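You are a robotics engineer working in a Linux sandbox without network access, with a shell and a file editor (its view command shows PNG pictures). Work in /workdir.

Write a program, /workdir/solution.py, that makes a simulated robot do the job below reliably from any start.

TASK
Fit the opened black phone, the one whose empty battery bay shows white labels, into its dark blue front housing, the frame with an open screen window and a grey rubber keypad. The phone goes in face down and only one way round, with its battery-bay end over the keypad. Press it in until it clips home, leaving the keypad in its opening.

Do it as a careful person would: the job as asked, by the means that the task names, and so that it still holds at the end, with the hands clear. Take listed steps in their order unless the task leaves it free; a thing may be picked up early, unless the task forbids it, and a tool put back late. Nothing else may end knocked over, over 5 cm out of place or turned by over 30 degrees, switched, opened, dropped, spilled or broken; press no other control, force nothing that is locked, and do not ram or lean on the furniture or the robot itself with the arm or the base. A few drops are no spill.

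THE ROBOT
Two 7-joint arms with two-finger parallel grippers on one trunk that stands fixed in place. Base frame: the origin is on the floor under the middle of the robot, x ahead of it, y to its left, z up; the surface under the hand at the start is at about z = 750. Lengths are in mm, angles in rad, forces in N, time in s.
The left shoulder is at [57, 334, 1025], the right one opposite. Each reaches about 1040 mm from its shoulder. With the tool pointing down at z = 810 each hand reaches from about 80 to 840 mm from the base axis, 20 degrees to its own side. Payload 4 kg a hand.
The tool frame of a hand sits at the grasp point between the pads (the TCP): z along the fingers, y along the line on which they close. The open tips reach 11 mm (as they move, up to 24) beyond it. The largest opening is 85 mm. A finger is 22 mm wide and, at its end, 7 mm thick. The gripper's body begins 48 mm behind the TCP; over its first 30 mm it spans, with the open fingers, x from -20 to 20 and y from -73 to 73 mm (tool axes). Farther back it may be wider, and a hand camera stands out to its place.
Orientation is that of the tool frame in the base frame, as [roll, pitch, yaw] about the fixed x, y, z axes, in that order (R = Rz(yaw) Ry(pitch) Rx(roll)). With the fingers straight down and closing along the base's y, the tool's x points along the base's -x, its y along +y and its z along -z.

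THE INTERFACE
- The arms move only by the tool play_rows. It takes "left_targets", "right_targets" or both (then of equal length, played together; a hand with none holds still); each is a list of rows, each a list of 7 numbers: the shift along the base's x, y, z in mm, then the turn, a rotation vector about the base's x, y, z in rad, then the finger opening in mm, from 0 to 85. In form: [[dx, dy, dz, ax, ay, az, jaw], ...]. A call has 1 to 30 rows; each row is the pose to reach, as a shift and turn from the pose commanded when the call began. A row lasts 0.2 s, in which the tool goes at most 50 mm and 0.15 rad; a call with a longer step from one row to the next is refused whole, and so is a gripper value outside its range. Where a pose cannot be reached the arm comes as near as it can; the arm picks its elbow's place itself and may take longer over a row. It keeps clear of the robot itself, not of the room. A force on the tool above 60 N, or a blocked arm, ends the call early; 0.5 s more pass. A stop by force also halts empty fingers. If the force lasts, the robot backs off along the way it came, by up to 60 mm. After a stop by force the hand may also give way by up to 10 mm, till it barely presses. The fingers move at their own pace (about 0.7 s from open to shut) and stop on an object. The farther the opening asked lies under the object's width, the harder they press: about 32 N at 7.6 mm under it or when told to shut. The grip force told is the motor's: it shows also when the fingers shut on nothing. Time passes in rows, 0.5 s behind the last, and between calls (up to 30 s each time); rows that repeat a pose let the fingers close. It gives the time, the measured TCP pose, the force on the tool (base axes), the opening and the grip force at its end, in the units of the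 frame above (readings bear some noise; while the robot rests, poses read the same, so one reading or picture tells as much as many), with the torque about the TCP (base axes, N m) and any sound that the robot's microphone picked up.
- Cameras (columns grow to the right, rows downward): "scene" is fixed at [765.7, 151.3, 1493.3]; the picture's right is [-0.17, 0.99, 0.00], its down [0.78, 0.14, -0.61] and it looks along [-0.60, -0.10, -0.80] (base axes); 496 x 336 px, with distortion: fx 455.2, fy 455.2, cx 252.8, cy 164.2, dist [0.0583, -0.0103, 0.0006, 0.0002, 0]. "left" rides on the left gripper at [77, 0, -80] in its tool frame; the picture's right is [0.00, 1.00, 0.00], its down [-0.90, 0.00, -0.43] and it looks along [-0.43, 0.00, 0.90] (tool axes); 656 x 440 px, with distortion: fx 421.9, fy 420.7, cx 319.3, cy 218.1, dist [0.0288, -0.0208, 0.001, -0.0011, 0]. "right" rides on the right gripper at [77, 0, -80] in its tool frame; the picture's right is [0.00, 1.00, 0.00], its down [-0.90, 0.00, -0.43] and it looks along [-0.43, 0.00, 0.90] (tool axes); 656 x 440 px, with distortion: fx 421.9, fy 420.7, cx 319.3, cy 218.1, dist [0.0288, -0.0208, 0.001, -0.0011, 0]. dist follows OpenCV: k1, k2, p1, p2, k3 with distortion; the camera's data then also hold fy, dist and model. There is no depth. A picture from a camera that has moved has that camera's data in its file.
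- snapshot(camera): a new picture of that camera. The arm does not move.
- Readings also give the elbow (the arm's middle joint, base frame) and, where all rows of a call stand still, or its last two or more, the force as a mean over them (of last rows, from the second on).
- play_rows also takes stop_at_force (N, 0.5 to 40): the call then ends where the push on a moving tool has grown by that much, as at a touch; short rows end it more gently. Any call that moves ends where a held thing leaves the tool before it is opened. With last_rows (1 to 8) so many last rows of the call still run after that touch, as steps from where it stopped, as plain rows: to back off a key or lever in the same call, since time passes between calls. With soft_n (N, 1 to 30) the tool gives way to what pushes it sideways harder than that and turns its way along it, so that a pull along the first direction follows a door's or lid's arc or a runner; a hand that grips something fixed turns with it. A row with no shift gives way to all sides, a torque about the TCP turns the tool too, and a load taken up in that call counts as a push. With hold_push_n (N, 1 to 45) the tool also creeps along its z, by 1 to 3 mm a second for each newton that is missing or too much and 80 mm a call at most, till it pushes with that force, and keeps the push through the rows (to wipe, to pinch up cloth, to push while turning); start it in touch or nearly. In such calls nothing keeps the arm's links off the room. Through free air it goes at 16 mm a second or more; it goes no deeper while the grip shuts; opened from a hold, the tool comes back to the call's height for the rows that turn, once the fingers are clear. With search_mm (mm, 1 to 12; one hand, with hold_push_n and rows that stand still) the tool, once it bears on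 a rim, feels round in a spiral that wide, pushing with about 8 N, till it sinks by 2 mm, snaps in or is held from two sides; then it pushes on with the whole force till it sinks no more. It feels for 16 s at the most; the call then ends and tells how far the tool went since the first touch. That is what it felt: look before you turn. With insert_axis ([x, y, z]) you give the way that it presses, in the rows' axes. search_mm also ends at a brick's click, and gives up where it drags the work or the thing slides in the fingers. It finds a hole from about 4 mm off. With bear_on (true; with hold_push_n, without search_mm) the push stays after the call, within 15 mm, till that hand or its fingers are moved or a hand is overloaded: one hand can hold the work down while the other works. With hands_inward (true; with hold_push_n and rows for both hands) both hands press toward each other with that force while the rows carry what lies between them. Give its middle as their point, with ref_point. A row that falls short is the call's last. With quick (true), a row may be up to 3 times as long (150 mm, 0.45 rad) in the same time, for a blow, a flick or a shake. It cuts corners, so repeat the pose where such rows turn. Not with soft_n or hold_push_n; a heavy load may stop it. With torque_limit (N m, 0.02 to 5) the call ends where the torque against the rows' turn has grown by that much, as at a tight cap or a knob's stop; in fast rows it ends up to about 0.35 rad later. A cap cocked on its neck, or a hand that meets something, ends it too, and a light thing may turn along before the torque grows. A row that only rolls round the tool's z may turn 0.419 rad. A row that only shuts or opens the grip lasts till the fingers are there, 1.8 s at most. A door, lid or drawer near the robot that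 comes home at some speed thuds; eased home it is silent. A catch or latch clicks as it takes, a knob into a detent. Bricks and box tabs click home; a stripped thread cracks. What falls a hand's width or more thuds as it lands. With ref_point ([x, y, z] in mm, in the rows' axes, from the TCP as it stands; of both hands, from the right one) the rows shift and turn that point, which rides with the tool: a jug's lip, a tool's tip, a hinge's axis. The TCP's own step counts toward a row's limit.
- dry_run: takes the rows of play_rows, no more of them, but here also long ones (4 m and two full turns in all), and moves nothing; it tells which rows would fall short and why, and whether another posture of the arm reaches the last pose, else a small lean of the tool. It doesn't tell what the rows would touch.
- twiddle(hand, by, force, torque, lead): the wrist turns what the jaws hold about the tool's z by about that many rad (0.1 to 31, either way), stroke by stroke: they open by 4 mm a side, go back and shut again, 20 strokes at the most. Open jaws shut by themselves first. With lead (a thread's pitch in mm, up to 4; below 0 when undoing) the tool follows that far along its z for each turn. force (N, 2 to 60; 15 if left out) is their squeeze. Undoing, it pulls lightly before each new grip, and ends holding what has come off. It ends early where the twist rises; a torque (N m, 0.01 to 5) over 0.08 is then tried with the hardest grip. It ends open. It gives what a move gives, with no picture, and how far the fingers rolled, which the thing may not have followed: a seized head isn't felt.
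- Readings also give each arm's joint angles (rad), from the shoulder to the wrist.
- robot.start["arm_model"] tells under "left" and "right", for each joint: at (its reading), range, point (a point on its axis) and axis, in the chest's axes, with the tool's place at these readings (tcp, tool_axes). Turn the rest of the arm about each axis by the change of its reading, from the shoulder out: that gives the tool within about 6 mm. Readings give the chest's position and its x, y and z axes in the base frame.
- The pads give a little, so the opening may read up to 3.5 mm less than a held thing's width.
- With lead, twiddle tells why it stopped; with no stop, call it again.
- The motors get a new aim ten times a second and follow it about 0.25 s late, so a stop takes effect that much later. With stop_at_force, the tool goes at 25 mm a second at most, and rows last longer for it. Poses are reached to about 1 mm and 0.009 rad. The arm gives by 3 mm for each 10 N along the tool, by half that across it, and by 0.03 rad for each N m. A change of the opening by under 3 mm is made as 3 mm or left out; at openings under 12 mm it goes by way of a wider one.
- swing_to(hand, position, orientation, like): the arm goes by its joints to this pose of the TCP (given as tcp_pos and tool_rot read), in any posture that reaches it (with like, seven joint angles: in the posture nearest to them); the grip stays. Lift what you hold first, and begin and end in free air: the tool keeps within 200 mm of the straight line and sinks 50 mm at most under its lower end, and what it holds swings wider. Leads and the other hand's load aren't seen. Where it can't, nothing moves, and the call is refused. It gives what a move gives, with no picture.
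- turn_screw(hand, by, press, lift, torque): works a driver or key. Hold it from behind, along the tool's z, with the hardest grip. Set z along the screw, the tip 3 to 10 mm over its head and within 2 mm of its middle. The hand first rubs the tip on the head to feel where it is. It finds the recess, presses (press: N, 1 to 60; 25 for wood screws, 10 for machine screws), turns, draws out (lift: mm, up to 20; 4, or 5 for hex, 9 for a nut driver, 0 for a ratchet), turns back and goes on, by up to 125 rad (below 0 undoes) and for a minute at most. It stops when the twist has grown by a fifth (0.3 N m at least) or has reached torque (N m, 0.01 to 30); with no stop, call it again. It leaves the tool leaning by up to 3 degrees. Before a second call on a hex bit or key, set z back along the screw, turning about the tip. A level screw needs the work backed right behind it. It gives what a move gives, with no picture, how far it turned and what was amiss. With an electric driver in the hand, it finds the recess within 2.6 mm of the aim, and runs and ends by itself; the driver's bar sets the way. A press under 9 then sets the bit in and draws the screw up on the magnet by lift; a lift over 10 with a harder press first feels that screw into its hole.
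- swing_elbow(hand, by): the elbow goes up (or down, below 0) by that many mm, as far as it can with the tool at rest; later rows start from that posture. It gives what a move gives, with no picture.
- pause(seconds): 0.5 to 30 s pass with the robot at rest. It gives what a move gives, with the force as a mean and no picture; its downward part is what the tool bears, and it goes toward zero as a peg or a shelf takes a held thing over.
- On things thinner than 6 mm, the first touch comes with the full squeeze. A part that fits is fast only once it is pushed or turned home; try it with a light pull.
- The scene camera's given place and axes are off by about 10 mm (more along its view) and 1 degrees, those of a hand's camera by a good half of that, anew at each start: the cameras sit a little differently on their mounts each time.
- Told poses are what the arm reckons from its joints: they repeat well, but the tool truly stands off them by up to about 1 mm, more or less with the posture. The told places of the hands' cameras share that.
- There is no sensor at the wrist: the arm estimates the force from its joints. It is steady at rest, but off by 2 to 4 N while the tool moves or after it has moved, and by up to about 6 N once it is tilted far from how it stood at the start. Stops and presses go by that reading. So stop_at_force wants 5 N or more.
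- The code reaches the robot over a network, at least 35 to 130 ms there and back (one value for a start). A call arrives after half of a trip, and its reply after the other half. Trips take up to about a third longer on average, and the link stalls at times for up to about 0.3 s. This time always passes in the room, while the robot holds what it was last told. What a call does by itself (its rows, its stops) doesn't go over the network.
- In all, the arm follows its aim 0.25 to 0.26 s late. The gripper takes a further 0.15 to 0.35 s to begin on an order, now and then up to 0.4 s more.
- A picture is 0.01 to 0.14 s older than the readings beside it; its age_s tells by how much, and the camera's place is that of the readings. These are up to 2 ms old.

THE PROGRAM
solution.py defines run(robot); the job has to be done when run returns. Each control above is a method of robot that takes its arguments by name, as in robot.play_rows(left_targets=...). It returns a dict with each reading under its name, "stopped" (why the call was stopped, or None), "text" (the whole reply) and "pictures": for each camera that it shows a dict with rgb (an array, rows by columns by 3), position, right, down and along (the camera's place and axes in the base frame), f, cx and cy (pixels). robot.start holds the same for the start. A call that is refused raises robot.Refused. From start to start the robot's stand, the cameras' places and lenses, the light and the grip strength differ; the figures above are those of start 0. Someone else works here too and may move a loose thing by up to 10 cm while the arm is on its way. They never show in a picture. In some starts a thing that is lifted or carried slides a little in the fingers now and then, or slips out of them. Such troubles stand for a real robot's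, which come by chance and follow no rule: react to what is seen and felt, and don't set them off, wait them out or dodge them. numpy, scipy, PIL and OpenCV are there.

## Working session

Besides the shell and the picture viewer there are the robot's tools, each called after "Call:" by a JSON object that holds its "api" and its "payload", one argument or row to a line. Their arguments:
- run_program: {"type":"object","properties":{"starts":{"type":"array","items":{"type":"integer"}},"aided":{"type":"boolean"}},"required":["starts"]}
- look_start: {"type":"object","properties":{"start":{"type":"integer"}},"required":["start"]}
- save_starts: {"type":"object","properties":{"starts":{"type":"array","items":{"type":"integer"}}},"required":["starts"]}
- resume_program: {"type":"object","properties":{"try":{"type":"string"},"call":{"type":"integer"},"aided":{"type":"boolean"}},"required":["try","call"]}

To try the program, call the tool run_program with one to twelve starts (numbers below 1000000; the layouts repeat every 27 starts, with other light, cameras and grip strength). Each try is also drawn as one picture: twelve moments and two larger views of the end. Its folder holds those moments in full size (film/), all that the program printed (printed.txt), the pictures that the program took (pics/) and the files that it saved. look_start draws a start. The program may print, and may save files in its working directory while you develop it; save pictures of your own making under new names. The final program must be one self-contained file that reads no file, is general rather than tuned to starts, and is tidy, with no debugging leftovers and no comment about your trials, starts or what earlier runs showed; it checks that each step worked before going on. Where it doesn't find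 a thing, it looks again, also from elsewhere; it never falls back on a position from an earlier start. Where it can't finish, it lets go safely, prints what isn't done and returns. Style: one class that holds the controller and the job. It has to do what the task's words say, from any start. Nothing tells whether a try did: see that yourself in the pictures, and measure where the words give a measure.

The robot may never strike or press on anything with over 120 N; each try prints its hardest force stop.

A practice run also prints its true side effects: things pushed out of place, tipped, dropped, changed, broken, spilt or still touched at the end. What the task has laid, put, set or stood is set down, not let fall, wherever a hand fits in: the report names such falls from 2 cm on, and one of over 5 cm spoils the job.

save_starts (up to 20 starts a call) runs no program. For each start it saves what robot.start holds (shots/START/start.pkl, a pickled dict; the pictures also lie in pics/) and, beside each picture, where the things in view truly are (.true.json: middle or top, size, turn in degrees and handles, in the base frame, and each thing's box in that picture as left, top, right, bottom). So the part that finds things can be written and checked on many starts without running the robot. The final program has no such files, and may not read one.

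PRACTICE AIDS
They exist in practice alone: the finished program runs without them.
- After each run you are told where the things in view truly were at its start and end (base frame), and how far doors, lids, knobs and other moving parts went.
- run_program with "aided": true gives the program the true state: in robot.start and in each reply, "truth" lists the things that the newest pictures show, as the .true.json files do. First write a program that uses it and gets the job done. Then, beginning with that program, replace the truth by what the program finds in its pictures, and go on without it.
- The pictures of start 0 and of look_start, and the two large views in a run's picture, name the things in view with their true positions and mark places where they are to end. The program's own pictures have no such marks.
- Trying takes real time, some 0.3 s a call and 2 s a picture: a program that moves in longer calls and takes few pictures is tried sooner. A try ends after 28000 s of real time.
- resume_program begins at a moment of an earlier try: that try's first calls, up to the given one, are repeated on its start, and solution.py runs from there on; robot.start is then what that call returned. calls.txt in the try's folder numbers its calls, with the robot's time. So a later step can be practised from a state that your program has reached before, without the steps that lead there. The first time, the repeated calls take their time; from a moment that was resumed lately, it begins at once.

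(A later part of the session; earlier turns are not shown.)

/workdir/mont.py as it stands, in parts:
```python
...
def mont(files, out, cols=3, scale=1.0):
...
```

Call:
{"api": "run_program", "payload": {
  "starts": [1,2,3,4,5,8,9,12,16,20],
  "aided": true
}}

```text
start 1: the program ran to its end; ended at 36 s after 44 calls; force stops 0; side effects: none; picture: runs/008_start1/film.png
truly, at the start (base frame, mm): phone front housing middle [410.0, 40.0, 754.0], turned 90.0 degrees; hot air station plug middle [510.0, 250.0, 783.0], turned 90.0 degrees; grey phone battery middle [545.0, 100.0, 753.0], turned 172.0 degrees; hot air heat knob middle [469.0, -352.0, 808.0], turned to -0.0 degrees (shut -120.0, open 120.0); hot air station middle [545.0, -366.0, 817.0], turned -90.0 degrees; blue phone battery middle [605.0, 75.0, 753.0], turned -160.0 degrees; hot air station flex middle [513.0, 18.0, 757.0]; hot air switch middle [474.0, -395.0, 807.0], turned to 12.0 degrees (shut 12.0, open -12.0); hot air handpiece middle [584.0, -288.0, 795.0], turned -180.0 degrees; cream socket adaptor middle [739.0, 133.0, 841.0], turned 80.0 degrees; rubber keypad middle [441.0, 40.0, 751.0], turned 90.0 degrees; parts tray middle [550.0, -5.0, 759.0], turned 92.0 degrees; charging hub plug middle [510.0, 347.0, 783.0], turned 90.0 degrees; yellow screwdriver middle [513.0, -128.0, 756.0], turned 87.0 degrees; red screwdriver middle [536.0, -138.0, 756.0], turned 98.0 degrees; steel power unit middle [730.0, 211.0, 786.0], turned 107.0 degrees
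truly, at the end (base frame, mm): phone front housing middle [410.0, 40.0, 754.0], turned 90.0 degrees; opened keypad phone middle [410.0, 40.0, 759.0], turned 90.0 degrees; rubber keypad middle [441.0, 40.0, 751.0], turned 90.0 degrees; hot air station flex middle [513.0, 18.0, 757.0]; parts tray middle [550.0, -5.0, 759.0], turned 92.0 degrees; grey phone battery middle [545.0, 100.0, 753.0], turned 172.0 degrees; blue phone battery middle [605.0, 75.0, 753.0], turned -160.0 degrees; yellow screwdriver middle [513.0, -128.0, 756.0], turned 87.0 degrees; hot air station plug middle [510.0, 250.0, 783.0], turned 90.0 degrees; board brush middle [625.0, -120.0, 758.0], turned 94.0 degrees; charging hub plug middle [510.0, 347.0, 783.0], turned 90.0 degrees; flux jar middle [698.0, -22.0, 762.0], turned -100.0 degrees; board shield middle [695.0, -130.0, 752.0], turned 93.0 degrees; cream socket adaptor middle [739.0, 133.0, 841.0], turned 80.0 degrees; cracked phone shell middle [702.0, -165.0, 753.0], turned 91.0 degrees; steel power unit middle [730.0, 211.0, 786.0], turned 107.0 degrees
truly, parts that move: hot air heat knob turns from -120 (shut) to 120 (open) degrees: -0 at the start, -0 to -0 on the way, -0 at the end; hot air switch turns from 12 (shut) to -12 (open) degrees: 12 at the start, 12 to 12 on the way, 12 at the end
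survey t=5.7 [('H', ([410.0, 40.0, 754.0], 90.0, 0)), ('K', ([441.0, 40.0, 751.0], 90.0, 0)), ('P', ([410.0, -100.0, 756.0], 90.0, 1))]
lift t=24.7 [('P', ([411.0, -100.0, 775.0], 90.0, 1))]
beside t=26.3 [('P', ([410.0, -25.0, 775.0], 90.0, 1))]
over t=27.7 [('P', ([410.0, 40.0, 775.0], 90.0, 1))]
hover t=28.5 [('P', ([410.0, 40.0, 766.0], 90.0, 1))]
go [410.  40. 776.] -> [410.4, 40.7, 780.8] [3.138, 0.0, -3.138] F [0.9, -0.1, 0.7] w 46.4 24.9 stopped in row 6 (right hand): the force on the tool changed by as muc ['heard: snap'] snap
touch t=30.5 [('H', ([411.0, 40.0, 754.0], 90.0, 1)), ('P', ([411.0, 41.0, 759.0], 90.0, 1)), ('K', ([442.0, 40.0, 752.0], 90.0, 1))]
go [410.4  40.7 770.8] -> [410.6, 40.8, 780.3] [3.136, 0.003, -3.138] F [-1.8, -3.0, 17.8] w 46.4 25.3  [] None
push t=32.0 [('H', ([411.0, 41.0, 754.0], 90.0, 0)), ('P', ([411.0, 41.0, 758.0], 90.0, 0)), ('K', ([442.0, 41.0, 751.0], 90.0, 0))]
go [410.4  40.7 780.8] -> [409.7, 40.0, 780.4] [3.14, 0.0, -3.137] F [1.0, 0.9, -1.0] w 46.4 25.4  [] None
after t=35.5 [('H', ([410.0, 40.0, 754.0], 90.0, 0)), ('P', ([410.0, 40.0, 759.0], 90.0, 0)), ('K', ([441.0, 40.0, 751.0], 90.0, 0))]

start 2: the program ran to its end; ended at 39 s after 44 calls; force stops 0; side effects: none; picture: runs/008_start2/film.png
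truly, at the start (base frame, mm): phone front housing middle [410.0, 90.0, 754.0], turned 90.0 degrees; hot air station plug middle [510.0, 300.0, 783.0], turned 90.0 degrees; grey phone battery middle [545.0, 150.0, 753.0], turned 172.0 degrees; charging hub plug middle [510.0, 397.0, 783.0], turned 90.0 degrees; blue phone battery middle [605.0, 125.0, 753.0], turned -160.0 degrees; cream socket adaptor middle [739.0, 183.0, 841.0], turned 80.0 degrees; hot air station middle [545.0, -316.0, 817.0], turned -90.0 degrees; steel power unit middle [730.0, 261.0, 786.0], turned 107.0 degrees; hot air heat knob middle [469.0, -302.0, 808.0], turned to -0.0 degrees (shut -120.0, open 120.0); hot air station flex middle [513.0, 68.0, 757.0]; hot air handpiece middle [584.0, -238.0, 795.0], turned -180.0 degrees; rubber keypad middle [441.0, 90.0, 751.0], turned 90.0 degrees; hot air switch middle [474.0, -345.0, 807.0], turned to 12.0 degrees (shut 12.0, open -12.0); parts tray middle [550.0, 45.0, 759.0], turned 92.0 degrees; red screwdriver middle [536.0, -88.0, 756.0], turned 98.0 degrees; hot air cradle middle [593.0, -238.0, 780.0], turned 90.0 degrees
truly, at the end (base frame, mm): phone front housing middle [410.0, 90.0, 754.0], turned 90.0 degrees; opened keypad phone middle [411.0, 90.0, 759.0], turned 90.0 degrees; rubber keypad middle [441.0, 90.0, 751.0], turned 90.0 degrees; hot air station flex middle [513.0, 68.0, 757.0]; parts tray middle [550.0, 45.0, 759.0], turned 92.0 degrees; grey phone battery middle [545.0, 150.0, 753.0], turned 172.0 degrees; blue phone battery middle [605.0, 125.0, 753.0], turned -160.0 degrees; yellow screwdriver middle [513.0, -78.0, 756.0], turned 87.0 degrees; hot air station plug middle [510.0, 300.0, 783.0], turned 90.0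 degrees; red screwdriver middle [536.0, -88.0, 756.0], turned 98.0 degrees; black phone charger middle [510.0, 494.0, 792.0], turned 90.0 degrees; charging hub plug middle [510.0, 397.0, 783.0], turned 90.0 degrees; board brush middle [625.0, -70.0, 758.0], turned 94.0 degrees; green flux lid middle [698.0, 28.0, 771.0], turned -100.0 degrees; flux jar middle [698.0, 28.0, 762.0], turned -100.0 degrees; soldering station plug middle [510.0, 591.0, 783.0], turned 90.0 degrees
truly, parts that move: hot air heat knob turns from -120 (shut) to 120 (open) degrees: -0 at the start, -0 to -0 on the way, -0 at the end; hot air switch turns from 12 (shut) to -12 (open) degrees: 12 at the start, 12 to 12 on the way, 12 at the end
survey t=5.4 [('H', ([410.0, 90.0, 754.0], 90.0, 0)), ('P', ([410.0, -50.0, 756.0], 90.0, 1)), ('K', ([441.0, 90.0, 751.0], 90.0, 0))]
lift t=26.9 [('P', ([411.0, -50.0, 776.0], 90.0, 1))]
beside t=28.5 [('P', ([410.0, 25.0, 776.0], 90.0, 1))]
over t=30.2 [('P', ([410.0, 90.0, 776.0], 90.0, 1))]
hover t=31.2 [('P', ([410.0, 90.0, 765.0], 90.0, 1))]
go [410.  90. 776.] -> [410.2, 90.3, 781.7] [3.134, 0.009, 3.14] F [-1.9, 2.8, 1.8] w 46.4 29.8 stopped in row 6 (right hand): the force on the tool changed by as muc [] None
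touch t=33.2 [('H', ([411.0, 91.0, 754.0], 90.0, 0)), ('P', ([411.0, 90.0, 760.0], 90.0, 3)), ('K', ([442.0, 91.0, 751.0], 90.0, 0))]
go [410.2  90.3 771.7] -> [410.5, 90.7, 780.4] [3.136, -0.002, 3.14] F [-5.1, -1.3, 15.7] w 46.4 30.1  ['heard: snap'] snap
push t=35.0 [('P', ([411.0, 91.0, 759.0], 90.0, 1))]
go [410.2  90.3 781.7] -> [410.2, 89.7, 781.7] [3.142, -0.002, 3.138] F [-1.6, 0.0, 0.8] w 46.4 30.5  [] None
after t=38.9 [('H', ([410.0, 90.0, 754.0], 90.0, 0)), ('P', ([411.0, 90.0, 759.0], 90.0, 0)), ('K', ([441.0, 90.0, 751.0], 90.0, 0))]

start 3: the program ran to its end; ended at 35 s after 44 calls; force stops 0; side effects: none; picture: runs/008_start3/film.png
truly, at the start (base frame, mm): phone front housing middle [410.0, 140.0, 754.0], turned 90.0 degrees; hot air station plug middle [510.0, 350.0, 783.0], turned 90.0 degrees; hot air handpiece middle [584.0, -188.0, 795.0], turned -180.0 degrees; hot air station middle [545.0, -266.0, 817.0], turned -90.0 degrees; charging hub plug middle [510.0, 447.0, 783.0], turned 90.0 degrees; hot air heat knob middle [469.0, -252.0, 808.0], turned to -0.0 degrees (shut -120.0, open 120.0); red screwdriver middle [536.0, -38.0, 756.0], turned 98.0 degrees; yellow screwdriver middle [513.0, -28.0, 756.0], turned 87.0 degrees; hot air cradle middle [593.0, -188.0, 780.0], turned 90.0 degrees; hot air switch middle [474.0, -295.0, 807.0], turned to 12.0 degrees (shut 12.0, open -12.0); grey phone battery middle [545.0, 200.0, 753.0], turned 172.0 degrees; board brush middle [625.0, -20.0, 758.0], turned 94.0 degrees; cream socket adaptor middle [739.0, 233.0, 841.0], turned 80.0 degrees; steel power unit middle [730.0, 312.0, 786.0], turned 107.0 degrees; black phone charger middle [510.0, 544.0, 792.0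], turned 90.0 degrees; blue phone battery middle [605.0, 175.0, 753.0], turned -160.0 degrees
truly, at the end (base frame, mm): phone front housing middle [409.0, 140.0, 754.0], turned 90.0 degrees; opened keypad phone middle [409.0, 140.0, 759.0], turned 90.0 degrees; rubber keypad middle [440.0, 140.0, 751.0], turned 90.0 degrees; hot air station flex middle [513.0, 118.0, 757.0]; parts tray middle [550.0, 95.0, 759.0], turned 92.0 degrees; grey phone battery middle [545.0, 200.0, 753.0], turned 172.0 degrees; blue phone battery middle [605.0, 175.0, 753.0], turned -160.0 degrees; yellow screwdriver middle [513.0, -28.0, 756.0], turned 87.0 degrees; hot air station plug middle [510.0, 350.0, 783.0], turned 90.0 degrees; red screwdriver middle [536.0, -38.0, 756.0], turned 98.0 degrees; charging hub plug middle [510.0, 447.0, 783.0], turned 90.0 degrees; board brush middle [625.0, -20.0, 758.0], turned 94.0 degrees; black phone charger middle [510.0, 544.0, 792.0], turned 90.0 degrees; green flux lid middle [698.0, 78.0, 771.0], turned -100.0 degrees; flux jar middle [698.0, 78.0, 762.0], turned -100.0 degrees; cream socket adaptor middle [739.0, 233.0, 841.0], turned 80.0 degrees
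truly, parts that move: hot air heat knob turns from -120 (shut) to 120 (open) degrees: -0 at the start, -0 to -0 on the way, -0 at the end; hot air switch turns from 12 (shut) to -12 (open) degrees: 12 at the start, 12 to 12 on the way, 12 at the end
survey t=4.4 [('H', ([410.0, 140.0, 754.0], 90.0, 0)), ('P', ([410.0, 0.0, 756.0], 90.0, 1)), ('K', ([441.0, 140.0, 751.0], 90.0, 0))]
lift t=23.7 [('P', ([410.0, 0.0, 775.0], 90.0, 1))]
beside t=25.1 [('P', ([409.0, 75.0, 776.0], 90.0, 1))]
over t=26.6 [('P', ([410.0, 140.0, 776.0], 90.0, 1))]
hover t=27.5 [('P', ([410.0, 140.0, 766.0], 90.0, 1))]
go [410. 140. 776.] -> [410.4, 140.5, 781.3] [3.14, 0.0, -3.138] F [0.0, -1.1, 4.0] w 46.4 31.4 stopped in row 6 (right hand): the force on the tool changed by as muc ['heard: snap'] snap
touch t=29.4 [('H', ([410.0, 140.0, 754.0], 90.0, 1)), ('P', ([410.0, 141.0, 759.0], 90.0, 1)), ('K', ([441.0, 140.0, 752.0], 90.0, 1))]
go [410.4 140.5 771.3] -> [410.9, 141.2, 780.7] [3.126, 0.002, -3.137] F [-1.3, -3.6, 17.6] w 46.4 31.7  [] None
push t=31.0 [('H', ([410.0, 142.0, 754.0], 90.0, 0)), ('P', ([411.0, 142.0, 759.0], 90.0, 0)), ('K', ([441.0, 142.0, 751.0], 90.0, 0))]
go [410.4 140.5 781.3] -> [409.5, 140.0, 781.1] [3.14, 0.0, -3.138] F [1.3, 0.6, 2.0] w 46.4 31.8  [] None
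after t=34.5 [('H', ([409.0, 140.0, 754.0], 90.0, 0)), ('P', ([409.0, 140.0, 759.0], 90.0, 0)), ('K', ([440.0, 140.0, 751.0], 90.0, 0))]

start 4: the program ran to its end; ended at 40 s after 44 calls; force stops 0; side effects: none; picture: runs/008_start4/film.png
truly, at the start (base frame, mm): phone front housing middle [410.0, 40.0, 754.0], turned 90.0 degrees; hot air station plug middle [510.0, 250.0, 783.0], turned 90.0 degrees; grey phone battery middle [545.0, 100.0, 753.0], turned 172.0 degrees; hot air heat knob middle [469.0, -352.0, 808.0], turned to -0.0 degrees (shut -120.0, open 120.0); blue phone battery middle [605.0, 75.0, 753.0], turned -160.0 degrees; hot air station flex middle [513.0, 18.0, 757.0]; hot air station middle [545.0, -366.0, 817.0], turned -90.0 degrees; rubber keypad middle [441.0, 40.0, 751.0], turned 90.0 degrees; cream socket adaptor middle [739.0, 133.0, 841.0], turned 80.0 degrees; hot air switch middle [474.0, -395.0, 807.0], turned to 12.0 degrees (shut 12.0, open -12.0); parts tray middle [550.0, -5.0, 759.0], turned 92.0 degrees; hot air handpiece middle [584.0, -288.0, 795.0], turned -180.0 degrees; charging hub plug middle [510.0, 347.0, 783.0], turned 90.0 degrees; steel power unit middle [730.0, 212.0, 786.0], turned 107.0 degrees; hot air cradle middle [593.0, -288.0, 780.0], turned 90.0 degrees; yellow screwdriver middle [513.0, -128.0, 756.0], turned 87.0 degrees
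truly, at the end (base frame, mm): phone front housing middle [410.0, 41.0, 754.0], turned 90.0 degrees; opened keypad phone middle [410.0, 41.0, 759.0], turned 90.0 degrees; rubber keypad middle [441.0, 41.0, 751.0], turned 90.0 degrees; hot air station flex middle [513.0, 18.0, 757.0]; parts tray middle [550.0, -5.0, 759.0], turned 92.0 degrees; grey phone battery middle [545.0, 100.0, 753.0], turned 172.0 degrees; blue phone battery middle [605.0, 75.0, 753.0], turned -160.0 degrees; yellow screwdriver middle [513.0, -128.0, 756.0], turned 87.0 degrees; hot air station plug middle [510.0, 250.0, 783.0], turned 90.0 degrees; red screwdriver middle [536.0, -138.0, 756.0], turned 98.0 degrees; board brush middle [625.0, -120.0, 758.0], turned 94.0 degrees; charging hub plug middle [510.0, 347.0, 783.0], turned 90.0 degrees; board shield middle [695.0, -130.0, 752.0], turned 93.0 degrees; cream socket adaptor middle [739.0, 133.0, 841.0], turned 80.0 degrees; cracked phone shell middle [702.0, -165.0, 753.0], turned 91.0 degrees; steel power unit middle [730.0, 212.0, 786.0], turned 107.0 degrees
truly, parts that move: hot air heat knob turns from -120 (shut) to 120 (open) degrees: -0 at the start, -0 to -0 on the way, -0 at the end; hot air switch turns from 12 (shut) to -12 (open) degrees: 12 at the start, 12 to 12 on the way, 12 at the end
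survey t=6.7 [('H', ([410.0, 40.0, 754.0], 90.0, 0)), ('K', ([441.0, 40.0, 751.0], 90.0, 0)), ('P', ([410.0, -100.0, 756.0], 90.0, 1))]
lift t=27.8 [('P', ([410.0, -100.0, 776.0], 90.0, 1))]
beside t=29.3 [('P', ([410.0, -24.0, 776.0], 90.0, 1))]
over t=30.8 [('P', ([409.0, 40.0, 775.0], 90.0, 1))]
hover t=31.6 [('P', ([410.0, 40.0, 766.0], 90.0, 1))]
go [410.  40. 776.] -> [410.7, 40.5, 781.0] [-3.141, -0.001, -3.14] F [0.7, 0.7, 0.0] w 46.4 34.7 stopped in row 6 (right hand): the force on the tool changed by as muc ['heard: snap'] snap
touch t=33.6 [('H', ([410.0, 40.0, 754.0], 90.0, 1)), ('P', ([410.0, 40.0, 759.0], 90.0, 1)), ('K', ([441.0, 40.0, 752.0], 90.0, 1))]
go [410.7  40.5 771. ] -> [411.0, 41.2, 780.5] [3.133, 0.0, -3.138] F [-1.4, -3.3, 17.3] w 46.4 35.3  [] None
push t=35.3 [('H', ([410.0, 41.0, 754.0], 90.0, 0)), ('P', ([411.0, 41.0, 759.0], 90.0, 0)), ('K', ([441.0, 41.0, 751.0], 90.0, 0))]
go [410.7  40.5 781. ] -> [410.1, 40.1, 780.7] [3.141, -0.002, -3.14] F [0.2, 1.4, -0.4] w 46.4 35.2  [] None
after t=39.6 [('P', ([410.0, 41.0, 759.0], 90.0, 0))]

start 5: the program ran to its end; ended at 36 s after 44 calls; force stops 0; side effects: none; picture: runs/008_start5/film.png
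truly, at the start (base frame, mm): phone front housing middle [410.0, 90.0, 754.0], turned 90.0 degrees; hot air station plug middle [510.0, 300.0, 783.0], turned 90.0 degrees; hot air station middle [545.0, -316.0, 817.0], turned -90.0 degrees; hot air handpiece middle [584.0, -238.0, 795.0], turned -180.0 degrees; hot air heat knob middle [469.0, -302.0, 808.0], turned to -0.0 degrees (shut -120.0, open 120.0); red screwdriver middle [536.0, -88.0, 756.0], turned 98.0 degrees; yellow screwdriver middle [513.0, -78.0, 756.0], turned 87.0 degrees; hot air switch middle [474.0, -345.0, 807.0], turned to 12.0 degrees (shut 12.0, open -12.0); charging hub plug middle [510.0, 397.0, 783.0], turned 90.0 degrees; hot air cradle middle [593.0, -238.0, 780.0], turned 90.0 degrees; grey phone battery middle [545.0, 150.0, 753.0], turned 172.0 degrees; board brush middle [625.0, -70.0, 758.0], turned 94.0 degrees; rubber keypad middle [441.0, 90.0, 751.0], turned 90.0 degrees; opened keypad phone middle [410.0, -50.0, 756.0], turned 90.0 degrees; blue phone battery middle [605.0, 125.0, 753.0], turned -160.0 degrees; hot air station flex middle [513.0, 68.0, 757.0]
truly, at the end (base frame, mm): phone front housing middle [410.0, 91.0, 754.0], turned 89.0 degrees; opened keypad phone middle [411.0, 90.0, 762.0], turned 90.0 degrees; rubber keypad middle [441.0, 90.0, 751.0], turned 89.0 degrees; hot air station flex middle [513.0, 68.0, 757.0]; parts tray middle [550.0, 45.0, 759.0], turned 92.0 degrees; grey phone battery middle [545.0, 150.0, 753.0], turned 172.0 degrees; blue phone battery middle [605.0, 125.0, 753.0], turned -160.0 degrees; yellow screwdriver middle [513.0, -78.0, 756.0], turned 87.0 degrees; hot air station plug middle [510.0, 300.0, 783.0], turned 90.0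 degrees; black phone charger middle [510.0, 494.0, 792.0], turned 90.0 degrees; charging hub plug middle [510.0, 397.0, 783.0], turned 90.0 degrees; board brush middle [625.0, -70.0, 758.0], turned 94.0 degrees; green flux lid middle [698.0, 28.0, 771.0], turned -100.0 degrees; board shield middle [695.0, -80.0, 752.0], turned 93.0 degrees; cream socket adaptor middle [739.0, 183.0, 841.0], turned 80.0 degrees; cracked phone shell middle [702.0, -115.0, 753.0], turned 91.0 degrees
truly, parts that move: hot air heat knob turns from -120 (shut) to 120 (open) degrees: -0 at the start, -0 to -0 on the way, -0 at the end; hot air switch turns from 12 (shut) to -12 (open) degrees: 12 at the start, 12 to 12 on the way, 12 at the end
survey t=4.5 [('H', ([410.0, 90.0, 754.0], 90.0, 0)), ('P', ([410.0, -50.0, 756.0], 90.0, 1)), ('K', ([441.0, 90.0, 751.0], 90.0, 0))]
lift t=23.8 [('P', ([410.0, -50.0, 776.0], 90.0, 1))]
beside t=25.9 [('P', ([411.0, 24.0, 776.0], 90.0, 1))]
over t=27.3 [('P', ([410.0, 90.0, 776.0], 90.0, 1))]
hover t=28.1 [('P', ([411.0, 89.0, 766.0], 90.0, 1))]
go [410.  90. 776.] -> [411.3, 90.0, 785.0] [-3.14, 0.004, -3.14] F [0.1, 0.6, 1.4] w 46.5 33.6 stopped in row 5 (right hand): the force on the tool changed by as muc [] None
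touch t=29.8 [('H', ([411.0, 91.0, 754.0], 90.0, 0)), ('P', ([412.0, 90.0, 763.0], 90.0, 1)), ('K', ([442.0, 91.0, 751.0], 90.0, 0))]
go [411.3  90.  775. ] -> [411.3, 90.0, 784.7] [-3.141, 0.007, -3.138] F [-2.3, -2.9, 17.9] w 46.5 33.4  [] None
push t=31.4 [('P', ([412.0, 90.0, 762.0], 90.0, 1))]
go [411.3  90.  785. ] -> [410.8, 89.0, 785.1] [-3.14, 0.002, -3.14] F [0.2, 0.3, 1.2] w 46.5 33.2  [] None
after t=35.6 [('H', ([410.0, 91.0, 754.0], 89.0, 0)), ('P', ([411.0, 90.0, 762.0], 90.0, 8)), ('K', ([441.0, 90.0, 751.0], 89.0, 0))]

start 8: the program ran to its end; ended at 36 s after 44 calls; force stops 0; side effects: none; picture: runs/008_start8/film.png
truly, at the start (base frame, mm): phone front housing middle [410.0, 90.0, 754.0], turned 90.0 degrees; hot air station middle [545.0, -316.0, 817.0], turned -90.0 degrees; hot air heat knob middle [469.0, -302.0, 808.0], turned to -0.0 degrees (shut -120.0, open 120.0); hot air handpiece middle [584.0, -238.0, 795.0], turned -180.0 degrees; hot air switch middle [474.0, -345.0, 807.0], turned to 12.0 degrees (shut 12.0, open -12.0); red screwdriver middle [536.0, -88.0, 756.0], turned 98.0 degrees; hot air cradle middle [593.0, -238.0, 780.0], turned 90.0 degrees; yellow screwdriver middle [513.0, -78.0, 756.0], turned 87.0 degrees; hot air station plug middle [510.0, 300.0, 783.0], turned 90.0 degrees; grey phone battery middle [545.0, 150.0, 753.0], turned 172.0 degrees; hot air station flex middle [513.0, 68.0, 757.0]; board brush middle [625.0, -70.0, 758.0], turned 94.0 degrees; blue phone battery middle [605.0, 125.0, 753.0], turned -160.0 degrees; rubber keypad middle [441.0, 90.0, 751.0], turned 90.0 degrees; opened keypad phone middle [410.0, -50.0, 756.0], turned 90.0 degrees; cream socket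 adaptor middle [739.0, 183.0, 841.0], turned 80.0 degrees
truly, at the end (base frame, mm): phone front housing middle [410.0, 90.0, 754.0], turned 90.0 degrees; opened keypad phone middle [410.0, 90.0, 759.0], turned 90.0 degrees; rubber keypad middle [441.0, 90.0, 751.0], turned 90.0 degrees; hot air station flex middle [513.0, 68.0, 757.0]; parts tray middle [550.0, 45.0, 759.0], turned 92.0 degrees; grey phone battery middle [545.0, 150.0, 753.0], turned 172.0 degrees; blue phone battery middle [605.0, 125.0, 753.0], turned -160.0 degrees; yellow screwdriver middle [513.0, -78.0, 756.0], turned 87.0 degrees; hot air station plug middle [510.0, 300.0, 783.0], turned 90.0 degrees; red screwdriver middle [536.0, -88.0, 756.0], turned 98.0 degrees; charging hub plug middle [510.0, 397.0, 783.0], turned 90.0 degrees; board brush middle [625.0, -70.0, 758.0], turned 94.0 degrees; green flux lid middle [698.0, 28.0, 771.0], turned -100.0 degrees; board shield middle [695.0, -80.0, 752.0], turned 93.0 degrees; cream socket adaptor middle [739.0, 183.0, 841.0], turned 80.0 degrees; cracked phone shell middle [702.0, -115.0, 753.0], turned 91.0 degrees
truly, parts that move: hot air heat knob turns from -120 (shut) to 120 (open) degrees: -0 at the start, -0 to -0 on the way, -0 at the end; hot air switch turns from 12 (shut) to -12 (open) degrees: 12 at the start, 12 to 12 on the way, 12 at the end
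survey t=5.7 [('H', ([410.0, 90.0, 754.0], 90.0, 0)), ('P', ([410.0, -50.0, 756.0], 90.0, 1)), ('K', ([441.0, 90.0, 751.0], 90.0, 0))]
grip t=24.2 [('P', ([410.0, -51.0, 756.0], 90.0, 1))]
lift t=25.2 [('P', ([410.0, -51.0, 775.0], 90.0, 1))]
beside t=26.6 [('P', ([411.0, 24.0, 775.0], 90.0, 1))]
over t=28.0 [('P', ([410.0, 89.0, 775.0], 90.0, 1))]
hover t=28.8 [('P', ([410.0, 89.0, 765.0], 90.0, 1))]
go [410.  90. 776.] -> [410.6, 90.6, 781.8] [3.14, -0.004, -3.138] F [1.5, -0.2, 1.8] w 46.4 27.8 stopped in row 6 (right hand): the force on the tool changed by as muc ['heard: snap'] snap
touch t=30.8 [('H', ([411.0, 90.0, 754.0], 90.0, 1)), ('P', ([411.0, 90.0, 759.0], 90.0, 1)), ('K', ([442.0, 90.0, 752.0], 90.0, 1))]
go [410.6  90.6 771.8] -> [410.5, 90.5, 780.9] [3.134, 0.0, -3.138] F [-1.3, -4.4, 18.0] w 46.4 27.6  [] None
push t=32.4 [('H', ([411.0, 90.0, 754.0], 90.0, 0)), ('P', ([411.0, 90.0, 758.0], 90.0, 0)), ('K', ([442.0, 91.0, 751.0], 90.0, 0))]
go [410.6  90.6 781.8] -> [409.9, 90.0, 781.2] [3.14, -0.002, -3.138] F [1.5, -0.3, 0.7] w 46.4 27.3  [] None
after t=35.9 [('H', ([410.0, 90.0, 754.0], 90.0, 0)), ('P', ([410.0, 90.0, 759.0], 90.0, 0)), ('K', ([441.0, 90.0, 751.0], 90.0, 0))]

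start 9: the program ran to its end; ended at 41 s after 44 calls; force stops 0; side effects: none; picture: runs/008_start9/film.png
truly, at the start (base frame, mm): phone front housing middle [410.0, 140.0, 754.0], turned 90.0 degrees; hot air station middle [545.0, -266.0, 817.0], turned -90.0 degrees; hot air heat knob middle [469.0, -252.0, 808.0], turned to -0.0 degrees (shut -120.0, open 120.0); hot air handpiece middle [584.0, -188.0, 795.0], turned -180.0 degrees; hot air switch middle [474.0, -295.0, 807.0], turned to 12.0 degrees (shut 12.0, open -12.0); hot air cradle middle [593.0, -188.0, 780.0], turned 90.0 degrees; hot air station plug middle [510.0, 350.0, 783.0], turned 90.0 degrees; red screwdriver middle [536.0, -38.0, 756.0], turned 98.0 degrees; yellow screwdriver middle [513.0, -28.0, 756.0], turned 87.0 degrees; grey phone battery middle [545.0, 200.0, 753.0], turned 172.0 degrees; charging hub plug middle [510.0, 447.0, 783.0], turned 90.0 degrees; board brush middle [625.0, -20.0, 758.0], turned 94.0 degrees; cream socket adaptor middle [739.0, 233.0, 841.0], turned 80.0 degrees; blue phone battery middle [605.0, 175.0, 753.0], turned -160.0 degrees; hot air station flex middle [513.0, 118.0, 757.0]; rubber keypad middle [441.0, 140.0, 751.0], turned 90.0 degrees
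truly, at the end (base frame, mm): phone front housing middle [410.0, 140.0, 754.0], turned 90.0 degrees; opened keypad phone middle [410.0, 140.0, 759.0], turned 90.0 degrees; rubber keypad middle [441.0, 140.0, 751.0], turned 90.0 degrees; hot air station flex middle [513.0, 118.0, 757.0]; parts tray middle [550.0, 95.0, 759.0], turned 92.0 degrees; grey phone battery middle [545.0, 200.0, 753.0], turned 172.0 degrees; blue phone battery middle [605.0, 175.0, 753.0], turned -160.0 degrees; yellow screwdriver middle [513.0, -28.0, 756.0], turned 87.0 degrees; hot air station plug middle [510.0, 350.0, 783.0], turned 90.0 degrees; red screwdriver middle [536.0, -38.0, 756.0], turned 98.0 degrees; charging hub plug middle [510.0, 447.0, 783.0], turned 90.0 degrees; board brush middle [625.0, -20.0, 758.0], turned 94.0 degrees; green flux lid middle [698.0, 78.0, 771.0], turned -100.0 degrees; flux jar middle [698.0, 78.0, 762.0], turned -100.0 degrees; board shield middle [695.0, -30.0, 752.0], turned 93.0 degrees; cream socket adaptor middle [739.0, 233.0, 841.0], turned 80.0 degrees
truly, parts that move: hot air heat knob turns from -120 (shut) to 120 (open) degrees: -0 at the start, -0 to -0 on the way, -0 at the end; hot air switch turns from 12 (shut) to -12 (open) degrees: 12 at the start, 12 to 12 on the way, 12 at the end
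survey t=4.5 [('H', ([410.0, 140.0, 754.0], 90.0, 0)), ('P', ([410.0, 0.0, 756.0], 90.0, 1)), ('K', ([441.0, 140.0, 751.0], 90.0, 0))]
lift t=27.1 [('P', ([410.0, 1.0, 776.0], 90.0, 1))]
beside t=29.5 [('P', ([410.0, 75.0, 776.0], 90.0, 1))]
over t=31.4 [('P', ([410.0, 139.0, 776.0], 90.0, 1))]
hover t=32.3 [('P', ([410.0, 140.0, 766.0], 90.0, 1))]
go [410. 140. 776.] -> [410.6, 140.6, 780.6] [3.14, -0.002, -3.138] F [-0.6, -0.2, -0.4] w 46.7 25.3 stopped in row 6 (right hand): the force on the tool changed by as muc ['heard: snap'] snap
touch t=34.6 [('H', ([410.0, 141.0, 754.0], 90.0, 0)), ('P', ([410.0, 141.0, 759.0], 90.0, 0)), ('K', ([441.0, 141.0, 752.0], 90.0, 0))]
go [410.6 140.6 770.6] -> [410.4, 140.9, 780.3] [3.134, 0.0, -3.136] F [-2.4, -3.8, 15.5] w 46.7 25.8  [] None
push t=36.4 [('P', ([410.0, 141.0, 759.0], 91.0, 0)), ('K', ([441.0, 141.0, 751.0], 90.0, 0))]
go [410.6 140.6 780.6] -> [409.6, 139.4, 780.3] [3.14, 0.0, -3.138] F [0.1, 0.5, 0.5] w 46.7 25.2  [] None
after t=40.3 [('H', ([410.0, 140.0, 754.0], 90.0, 0)), ('P', ([410.0, 140.0, 759.0], 90.0, 0)), ('K', ([441.0, 140.0, 751.0], 90.0, 0))]

start 12: the program ran to its end; ended at 29 s after 37 calls; force stops 0; side effects: none; picture: runs/008_start12/film.png
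truly, at the start (base frame, mm): phone front housing middle [410.0, 140.0, 754.0], turned 90.0 degrees; hot air station middle [545.0, -266.0, 817.0], turned -90.0 degrees; hot air handpiece middle [584.0, -188.0, 795.0], turned -180.0 degrees; hot air heat knob middle [469.0, -252.0, 808.0], turned to -0.0 degrees (shut -120.0, open 120.0); hot air cradle middle [593.0, -188.0, 780.0], turned 90.0 degrees; hot air switch middle [474.0, -295.0, 807.0], turned to 12.0 degrees (shut 12.0, open -12.0); red screwdriver middle [536.0, -38.0, 756.0], turned 98.0 degrees; yellow screwdriver middle [513.0, -28.0, 756.0], turned 87.0 degrees; hot air station plug middle [510.0, 350.0, 783.0], turned 90.0 degrees; charging hub plug middle [510.0, 447.0, 783.0], turned 90.0 degrees; board brush middle [625.0, -20.0, 758.0], turned 94.0 degrees; opened keypad phone middle [410.0, 0.0, 756.0], turned 90.0 degrees; loudspeaker module middle [705.0, -105.0, 752.0], turned 140.0 degrees; black phone charger middle [510.0, 544.0, 792.0], turned 90.0 degrees; cracked phone shell middle [702.0, -65.0, 753.0], turned 91.0 degrees; board shield middle [695.0, -30.0, 752.0], turned 93.0 degrees
truly, at the end (base frame, mm): phone front housing middle [410.0, 140.0, 754.0], turned 90.0 degrees; opened keypad phone middle [413.0, 102.0, 760.0], turned 96.0 degrees; rubber keypad middle [441.0, 140.0, 751.0], turned 90.0 degrees; hot air station flex middle [513.0, 118.0, 757.0]; parts tray middle [550.0, 95.0, 759.0], turned 92.0 degrees; grey phone battery middle [545.0, 200.0, 753.0], turned 172.0 degrees; blue phone battery middle [605.0, 175.0, 753.0], turned -160.0 degrees; yellow screwdriver middle [513.0, -28.0, 756.0], turned 87.0 degrees; red screwdriver middle [536.0, -38.0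, 756.0], turned 98.0 degrees; hot air station plug middle [510.0, 350.0, 783.0], turned 90.0 degrees; charging hub plug middle [510.0, 447.0, 783.0], turned 90.0 degrees; board brush middle [625.0, -20.0, 758.0], turned 94.0 degrees; black phone charger middle [510.0, 544.0, 792.0], turned 90.0 degrees; green flux lid middle [698.0, 78.0, 771.0], turned -100.0 degrees; flux jar middle [698.0, 78.0, 762.0], turned -100.0 degrees; soldering station plug middle [510.0, 641.0, 783.0], turned 90.0 degrees
truly, parts that move: hot air heat knob turns from -120 (shut) to 120 (open) degrees: -0 at the start, -0 to -0 on the way, -0 at the end; hot air switch turns from 12 (shut) to -12 (open) degrees: 12 at the start, 12 to 12 on the way, 12 at the end
survey t=3.9 [('H', ([410.0, 140.0, 754.0], 90.0, 0)), ('P', ([410.0, 0.0, 756.0], 90.0, 1)), ('K', ([441.0, 140.0, 751.0], 90.0, 0))]
lift t=23.9 [('P', ([410.0, 0.0, 776.0], 90.0, 1))]
beside t=25.4 [('P', ([410.0, 75.0, 775.0], 90.0, 1))]
go [410. 140. 798.] -> [410.4, 131.3, 797.7] [-3.14, -0.003, 3.142] F [-0.1, -1.0, 0.2] w 37.1 0.1 stopped in row 4 (right hand): the held thing left the tool; the comma [] None
over t=26.6 [('P', ([413.0, 102.0, 760.0], 96.0, 11))]

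start 16: the program ran to its end; ended at 38 s after 44 calls; force stops 0; side effects: none; picture: runs/008_start16/film.png
truly, at the start (base frame, mm): phone front housing middle [410.0, 90.0, 754.0], turned 90.0 degrees; hot air station plug middle [510.0, 300.0, 783.0], turned 90.0 degrees; grey phone battery middle [545.0, 150.0, 753.0], turned 172.0 degrees; hot air heat knob middle [469.0, -302.0, 808.0], turned to -0.0 degrees (shut -120.0, open 120.0); yellow screwdriver middle [513.0, -78.0, 756.0], turned 87.0 degrees; cream socket adaptor middle [739.0, 183.0, 841.0], turned 80.0 degrees; hot air station flex middle [513.0, 68.0, 757.0]; blue phone battery middle [605.0, 125.0, 753.0], turned -160.0 degrees; opened keypad phone middle [410.0, -50.0, 756.0], turned 90.0 degrees; rubber keypad middle [441.0, 90.0, 751.0], turned 90.0 degrees; red screwdriver middle [536.0, -88.0, 756.0], turned 98.0 degrees; hot air station middle [545.0, -316.0, 817.0], turned -90.0 degrees; charging hub plug middle [510.0, 397.0, 783.0], turned 90.0 degrees; hot air handpiece middle [584.0, -238.0, 795.0], turned -180.0 degrees; parts tray middle [550.0, 45.0, 759.0], turned 92.0 degrees; hot air switch middle [474.0, -345.0, 807.0], turned to 12.0 degrees (shut 12.0, open -12.0)
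truly, at the end (base frame, mm): phone front housing middle [410.0, 91.0, 754.0], turned 90.0 degrees; opened keypad phone middle [410.0, 91.0, 759.0], turned 90.0 degrees; rubber keypad middle [441.0, 91.0, 751.0], turned 90.0 degrees; hot air station flex middle [513.0, 68.0, 757.0]; parts tray middle [550.0, 45.0, 759.0], turned 92.0 degrees; grey phone battery middle [545.0, 150.0, 753.0], turned 172.0 degrees; blue phone battery middle [605.0, 125.0, 753.0], turned -160.0 degrees; yellow screwdriver middle [513.0, -78.0, 756.0], turned 87.0 degrees; hot air station plug middle [510.0, 300.0, 783.0], turned 90.0 degrees; red screwdriver middle [536.0, -88.0, 756.0], turned 98.0 degrees; charging hub plug middle [510.0, 397.0, 783.0], turned 90.0 degrees; board brush middle [625.0, -70.0, 758.0], turned 94.0 degrees; green flux lid middle [698.0, 28.0, 771.0], turned -100.0 degrees; flux jar middle [698.0, 28.0, 762.0], turned -100.0 degrees; board shield middle [695.0, -80.0, 752.0], turned 93.0 degrees; cream socket adaptor middle [739.0, 183.0, 841.0], turned 80.0 degrees
truly, parts that move: hot air heat knob turns from -120 (shut) to 120 (open) degrees: -0 at the start, -0 to -0 on the way, -0 at the end; hot air switch turns from 12 (shut) to -12 (open) degrees: 12 at the start, 12 to 12 on the way, 12 at the end
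survey t=5.2 [('H', ([410.0, 90.0, 754.0], 90.0, 0)), ('P', ([410.0, -50.0, 756.0], 90.0, 1)), ('K', ([441.0, 90.0, 751.0], 90.0, 0))]
lift t=26.3 [('P', ([410.0, -50.0, 775.0], 90.0, 1))]
beside t=28.0 [('P', ([410.0, 25.0, 776.0], 90.0, 1))]
over t=29.7 [('P', ([410.0, 90.0, 775.0], 90.0, 1))]
hover t=30.6 [('P', ([410.0, 90.0, 766.0], 90.0, 1))]
go [410.  90. 776.] -> [410.4, 90.4, 781.4] [-3.14, 0.003, -3.138] F [-0.3, 1.1, 2.0] w 46.2 33.9 stopped in row 6 (right hand): the force on the tool changed by as muc ['heard: snap'] snap
touch t=32.7 [('H', ([410.0, 90.0, 754.0], 90.0, 1)), ('P', ([410.0, 90.0, 759.0], 90.0, 1)), ('K', ([441.0, 90.0, 752.0], 90.0, 1))]
go [410.4  90.4 771.4] -> [410.5, 90.9, 780.9] [3.131, 0.003, -3.136] F [-2.0, -2.2, 17.3] w 46.2 33.7  [] None
push t=34.5 [('H', ([410.0, 91.0, 754.0], 90.0, 0)), ('P', ([411.0, 91.0, 759.0], 90.0, 0)), ('K', ([441.0, 91.0, 751.0], 90.0, 0))]
go [410.4  90.4 781.4] -> [409.7, 90.6, 781.2] [-3.14, 0.004, -3.138] F [0.0, 1.7, 0.7] w 46.2 32.7  [] None
after t=38.2 [('P', ([410.0, 91.0, 759.0], 90.0, 0))]

start 20: the program ran to its end; ended at 29 s after 35 calls; force stops 0; side effects: none; picture: runs/008_start20/film.png
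truly, at the start (base frame, mm): phone front housing middle [410.0, 90.0, 754.0], turned 90.0 degrees; hot air station plug middle [510.0, 300.0, 783.0], turned 90.0 degrees; charging hub plug middle [510.0, 397.0, 783.0], turned 90.0 degrees; steel power unit middle [730.0, 262.0, 786.0], turned 107.0 degrees; cream socket adaptor middle [739.0, 183.0, 841.0], turned 80.0 degrees; black phone charger middle [510.0, 494.0, 792.0], turned 90.0 degrees; grey phone battery middle [545.0, 150.0, 753.0], turned 172.0 degrees; hot air heat knob middle [469.0, -302.0, 808.0], turned to -0.0 degrees (shut -120.0, open 120.0); yellow screwdriver middle [513.0, -78.0, 756.0], turned 87.0 degrees; opened keypad phone middle [410.0, -50.0, 756.0], turned 90.0 degrees; blue phone battery middle [605.0, 125.0, 753.0], turned -160.0 degrees; red screwdriver middle [536.0, -88.0, 756.0], turned 98.0 degrees; hot air station middle [545.0, -316.0, 817.0], turned -90.0 degrees; hot air handpiece middle [584.0, -238.0, 795.0], turned -180.0 degrees; hot air switch middle [474.0, -345.0, 807.0], turned to 12.0 degrees (shut 12.0, open -12.0); lilac smartphone middle [775.0, 399.0, 754.0], turned 86.0 degrees
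truly, at the end (base frame, mm): phone front housing middle [410.0, 90.0, 754.0], turned 90.0 degrees; opened keypad phone middle [409.0, 29.0, 756.0], turned 90.0 degrees; rubber keypad middle [441.0, 90.0, 751.0], turned 90.0 degrees; hot air station flex middle [513.0, 68.0, 757.0]; parts tray middle [550.0, 45.0, 759.0], turned 92.0 degrees; yellow screwdriver middle [513.0, -78.0, 756.0], turned 87.0 degrees; grey phone battery middle [545.0, 150.0, 753.0], turned 172.0 degrees; red screwdriver middle [536.0, -88.0, 756.0], turned 98.0 degrees; blue phone battery middle [605.0, 125.0, 753.0], turned -160.0 degrees; black phone charger middle [510.0, 494.0, 792.0], turned 90.0 degrees; charging hub plug middle [510.0, 397.0, 783.0], turned 90.0 degrees; green flux lid middle [698.0, 28.0, 771.0], turned -100.0 degrees; flux jar middle [698.0, 28.0, 762.0], turned -100.0 degrees; hot air station plug middle [510.0, 300.0, 783.0], turned 90.0 degrees; hot air handpiece middle [584.0, -238.0, 795.0], turned -180.0 degrees; hot air cradle middle [593.0, -238.0, 780.0], turned 90.0 degrees
truly, parts that move: hot air heat knob turns from -120 (shut) to 120 (open) degrees: -0 at the start, -0 to -0 on the way, -0 at the end; hot air switch turns from 12 (shut) to -12 (open) degrees: 12 at the start, 12 to 12 on the way, 12 at the end
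survey t=4.0 [('H', ([410.0, 90.0, 754.0], 90.0, 0)), ('P', ([410.0, -50.0, 756.0], 90.0, 1)), ('K', ([441.0, 90.0, 751.0], 90.0, 0))]
lift t=24.9 [('P', ([410.0, -50.0, 776.0], 90.0, 1))]
go [410.  25. 798.] -> [409.8, 25.2, 797.6] [-3.14, -0.002, -3.14] F [-1.0, -2.3, -2.2] w 37.2 0.0 stopped in row 4 (right hand): the held thing left the tool; the comma [] None
beside t=26.6 [('P', ([409.0, 29.0, 756.0], 90.0, 1))]
```

```bash
cd /workdir; cat > data.py <<'E'
import pickle,glob,numpy as np,cv2
def load(run,s): return {e['tag']:e for e in pickle.load(open(f'/workdir/runs/{run:03d}_start{s}/log.pkl','rb'))}
def bgr(e): return np.ascontiguousarray(e['pic']['rgb'][:,:,::-1])
E
python3 -c "
from data import *; from mont import mont
from scipy.spatial.transform import Rotation as Rot
np.set_printoptions(precision=2,suppress=True,linewidth=200)
mont([bgr(load(8,s)[t]) for s,t in [(5,'after'),(12,'over'),(12,'after'),(20,'after'),(9,'beside'),(16,'survey'),(16,'c1'),(16,'c3'),(16,'c4')]],'tmp/m.png',3)
for s in (1,2):
  for t,e in load(8,s).items():
    p=e['pic']; r=e['read']; R=Rot.from_euler('xyz',r['right_tool_rot']).as_matrix()
    C=np.array([p['right'],p['down'],p['along']]).T
    M=np.array([[0,1,0],[-0.9026,0,-0.4305],[-0.4305,0,0.9026]]).T
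    print(t,R.T@(p['position']-r['right_tcp_pos']),1000*Rot.from_matrix(R.T@C@M.T).as_rotvec(), np.array(r['right_tcp_pos'])-e['cmd'][0])
"
```

```text
survey [ 77.4   -0.31 -78.7 ] [-0.91  0.67  0.51] [ 0.   1.  -0.3]
c0 [ 77.2    0.22 -79.  ] [-1.11  0.09 -0.28] [-0.3 -0.3 -0.1]
c1 [ 77.03   0.43 -78.9 ] [0.07 1.23 1.6 ] [-0.6  0.  -0.4]
c2 [ 77.71   0.11 -78.73] [-1.38  0.82  0.03] [ 0.3 -0.4 -0.4]
c3 [ 76.46   0.22 -78.71] [-1.62  0.03  0.89] [-0.7 -0.1 -0.1]
c4 [ 77.63   0.12 -78.97] [-0.66  0.32  0.79] [ 0.  -0.4 -0.5]
H850 [ 77.43   0.2  -78.47] [-0.53  0.77  1.39] [-0.2  0.5  0.5]
H810 [ 77.2   -0.16 -79.  ] [-1.31  1.8   0.4 ] [-0.1  0.1 -0.5]
P850 [ 76.84   0.02 -79.05] [0.61 1.78 0.92] [-1.   0.5  0. ]
P810 [ 77.26  -0.11 -78.65] [-0.06 -0.2   1.2 ] [-0.5  0.1 -0.8]
P795 [ 77.06   0.29 -78.95] [ 0.06 -0.29  0.89] [-0.4 -0.1 -0.4]
P778 [ 77.26   0.12 -78.75] [-0.76  0.11  0.11] [-0.2  0.  -0.1]
grip [ 77.26   0.19 -78.65] [ 0.01 -0.07  0.21] [-0.3  0.   0.2]
lift [ 77.16   0.19 -79.05] [0.18 0.2  1.03] [ 0.4  0.2 -0.5]
beside [ 76.8    0.28 -78.8 ] [-0.52  0.98  1.38] [-0.2  0.  -0.4]
over [ 77.16   0.23 -78.65] [-2.45 -0.48  0.14] [-0.4  0.1 -0.7]
hover [ 77.3    0.08 -78.9 ] [0.02 1.07 1.09] [ 0.   0.2 -0.2]
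touch [ 77.1    0.16 -79.2 ] [0.7  1.6  0.37] [0. 0. 0.]
push [ 77.36   0.32 -78.93] [0.77 0.66 0.3 ] [0.2 0.1 9.5]
after [ 76.94   0.54 -79.05] [-0.22  1.1   1.  ] [-0.4 -1.4  0.2]
survey [ 76.64  -0.11 -78.35] [-2.41  1.46 -0.04] [-0.5  0.6  0.4]
c0 [ 76.7   -0.16 -78.7 ] [-0.24  0.54 -0.01] [-0.6  0.4 -0.5]
c1 [ 76.55  -0.11 -78.4 ] [ 0.63 -1.01 -1.75] [-0.1  0.  -0.2]
c2 [ 77.06   0.16 -79.05] [-0.96  0.62  1.28] [-0.3  0.3  0.1]
c3 [ 76.27   0.06 -78.81] [ 0.56 -1.46  0.55] [0.2 0.  0.4]
c4 [ 77.2   -0.57 -77.99] [-0.49  0.9   1.18] [-0.1  0.4  0.6]
H850 [ 76.76  -0.1  -78.35] [ 0.06 -1.33  0.31] [-0.1 -0.2  0.2]
H810 [ 76.92  -0.1  -77.98] [0.03 0.09 0.48] [0.4 0.4 0.5]
P850 [ 76.56   0.32 -78.93] [1.44 1.12 0.51] [-0.6 -0.1  0.2]
P810 [ 76.4   0.  -79. ] [0.39 0.   0.45] [-0.7  0.3 -0.6]
P795 [ 76.4   0.1 -78.6] [-0.13 -0.36  0.64] [-0.5 -0.6  0. ]
P778 [ 76.9   0.3 -78.3] [-0.32  0.14  0.6 ] [0.  0.1 0.4]
grip [ 77.    0.2 -78.2] [-0.44 -0.36  0.62] [0.  0.  0.5]
lift [ 76.8   0.3 -78.9] [-0.2   0.13  0.79] [ 0.2 -0.3  0.1]
beside [ 76.9   -0.17 -78.5 ] [-1.64  0.22  0.66] [-0.1  0.7  0.2]
over [ 76.5  -0.1 -78.7] [-0.02 -0.58  0.41] [-0.1 -0.1  0. ]
hover [ 76.4   -0.07 -78.9 ] [-1.54 -0.04  0.31] [-0.3 -0.1 -0.6]
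touch [ 76.79   0.38 -78.89] [ 0.58 -0.52  1.08] [0. 0. 0.]
push [ 76.86   0.32 -78.75] [ 0.72 -1.1  -0.02] [0.3 0.4 8.7]
after [ 76.76   0.35 -78.65] [ 0.19 -1.1  -0.18] [-0.1 -0.2  0.1]
```

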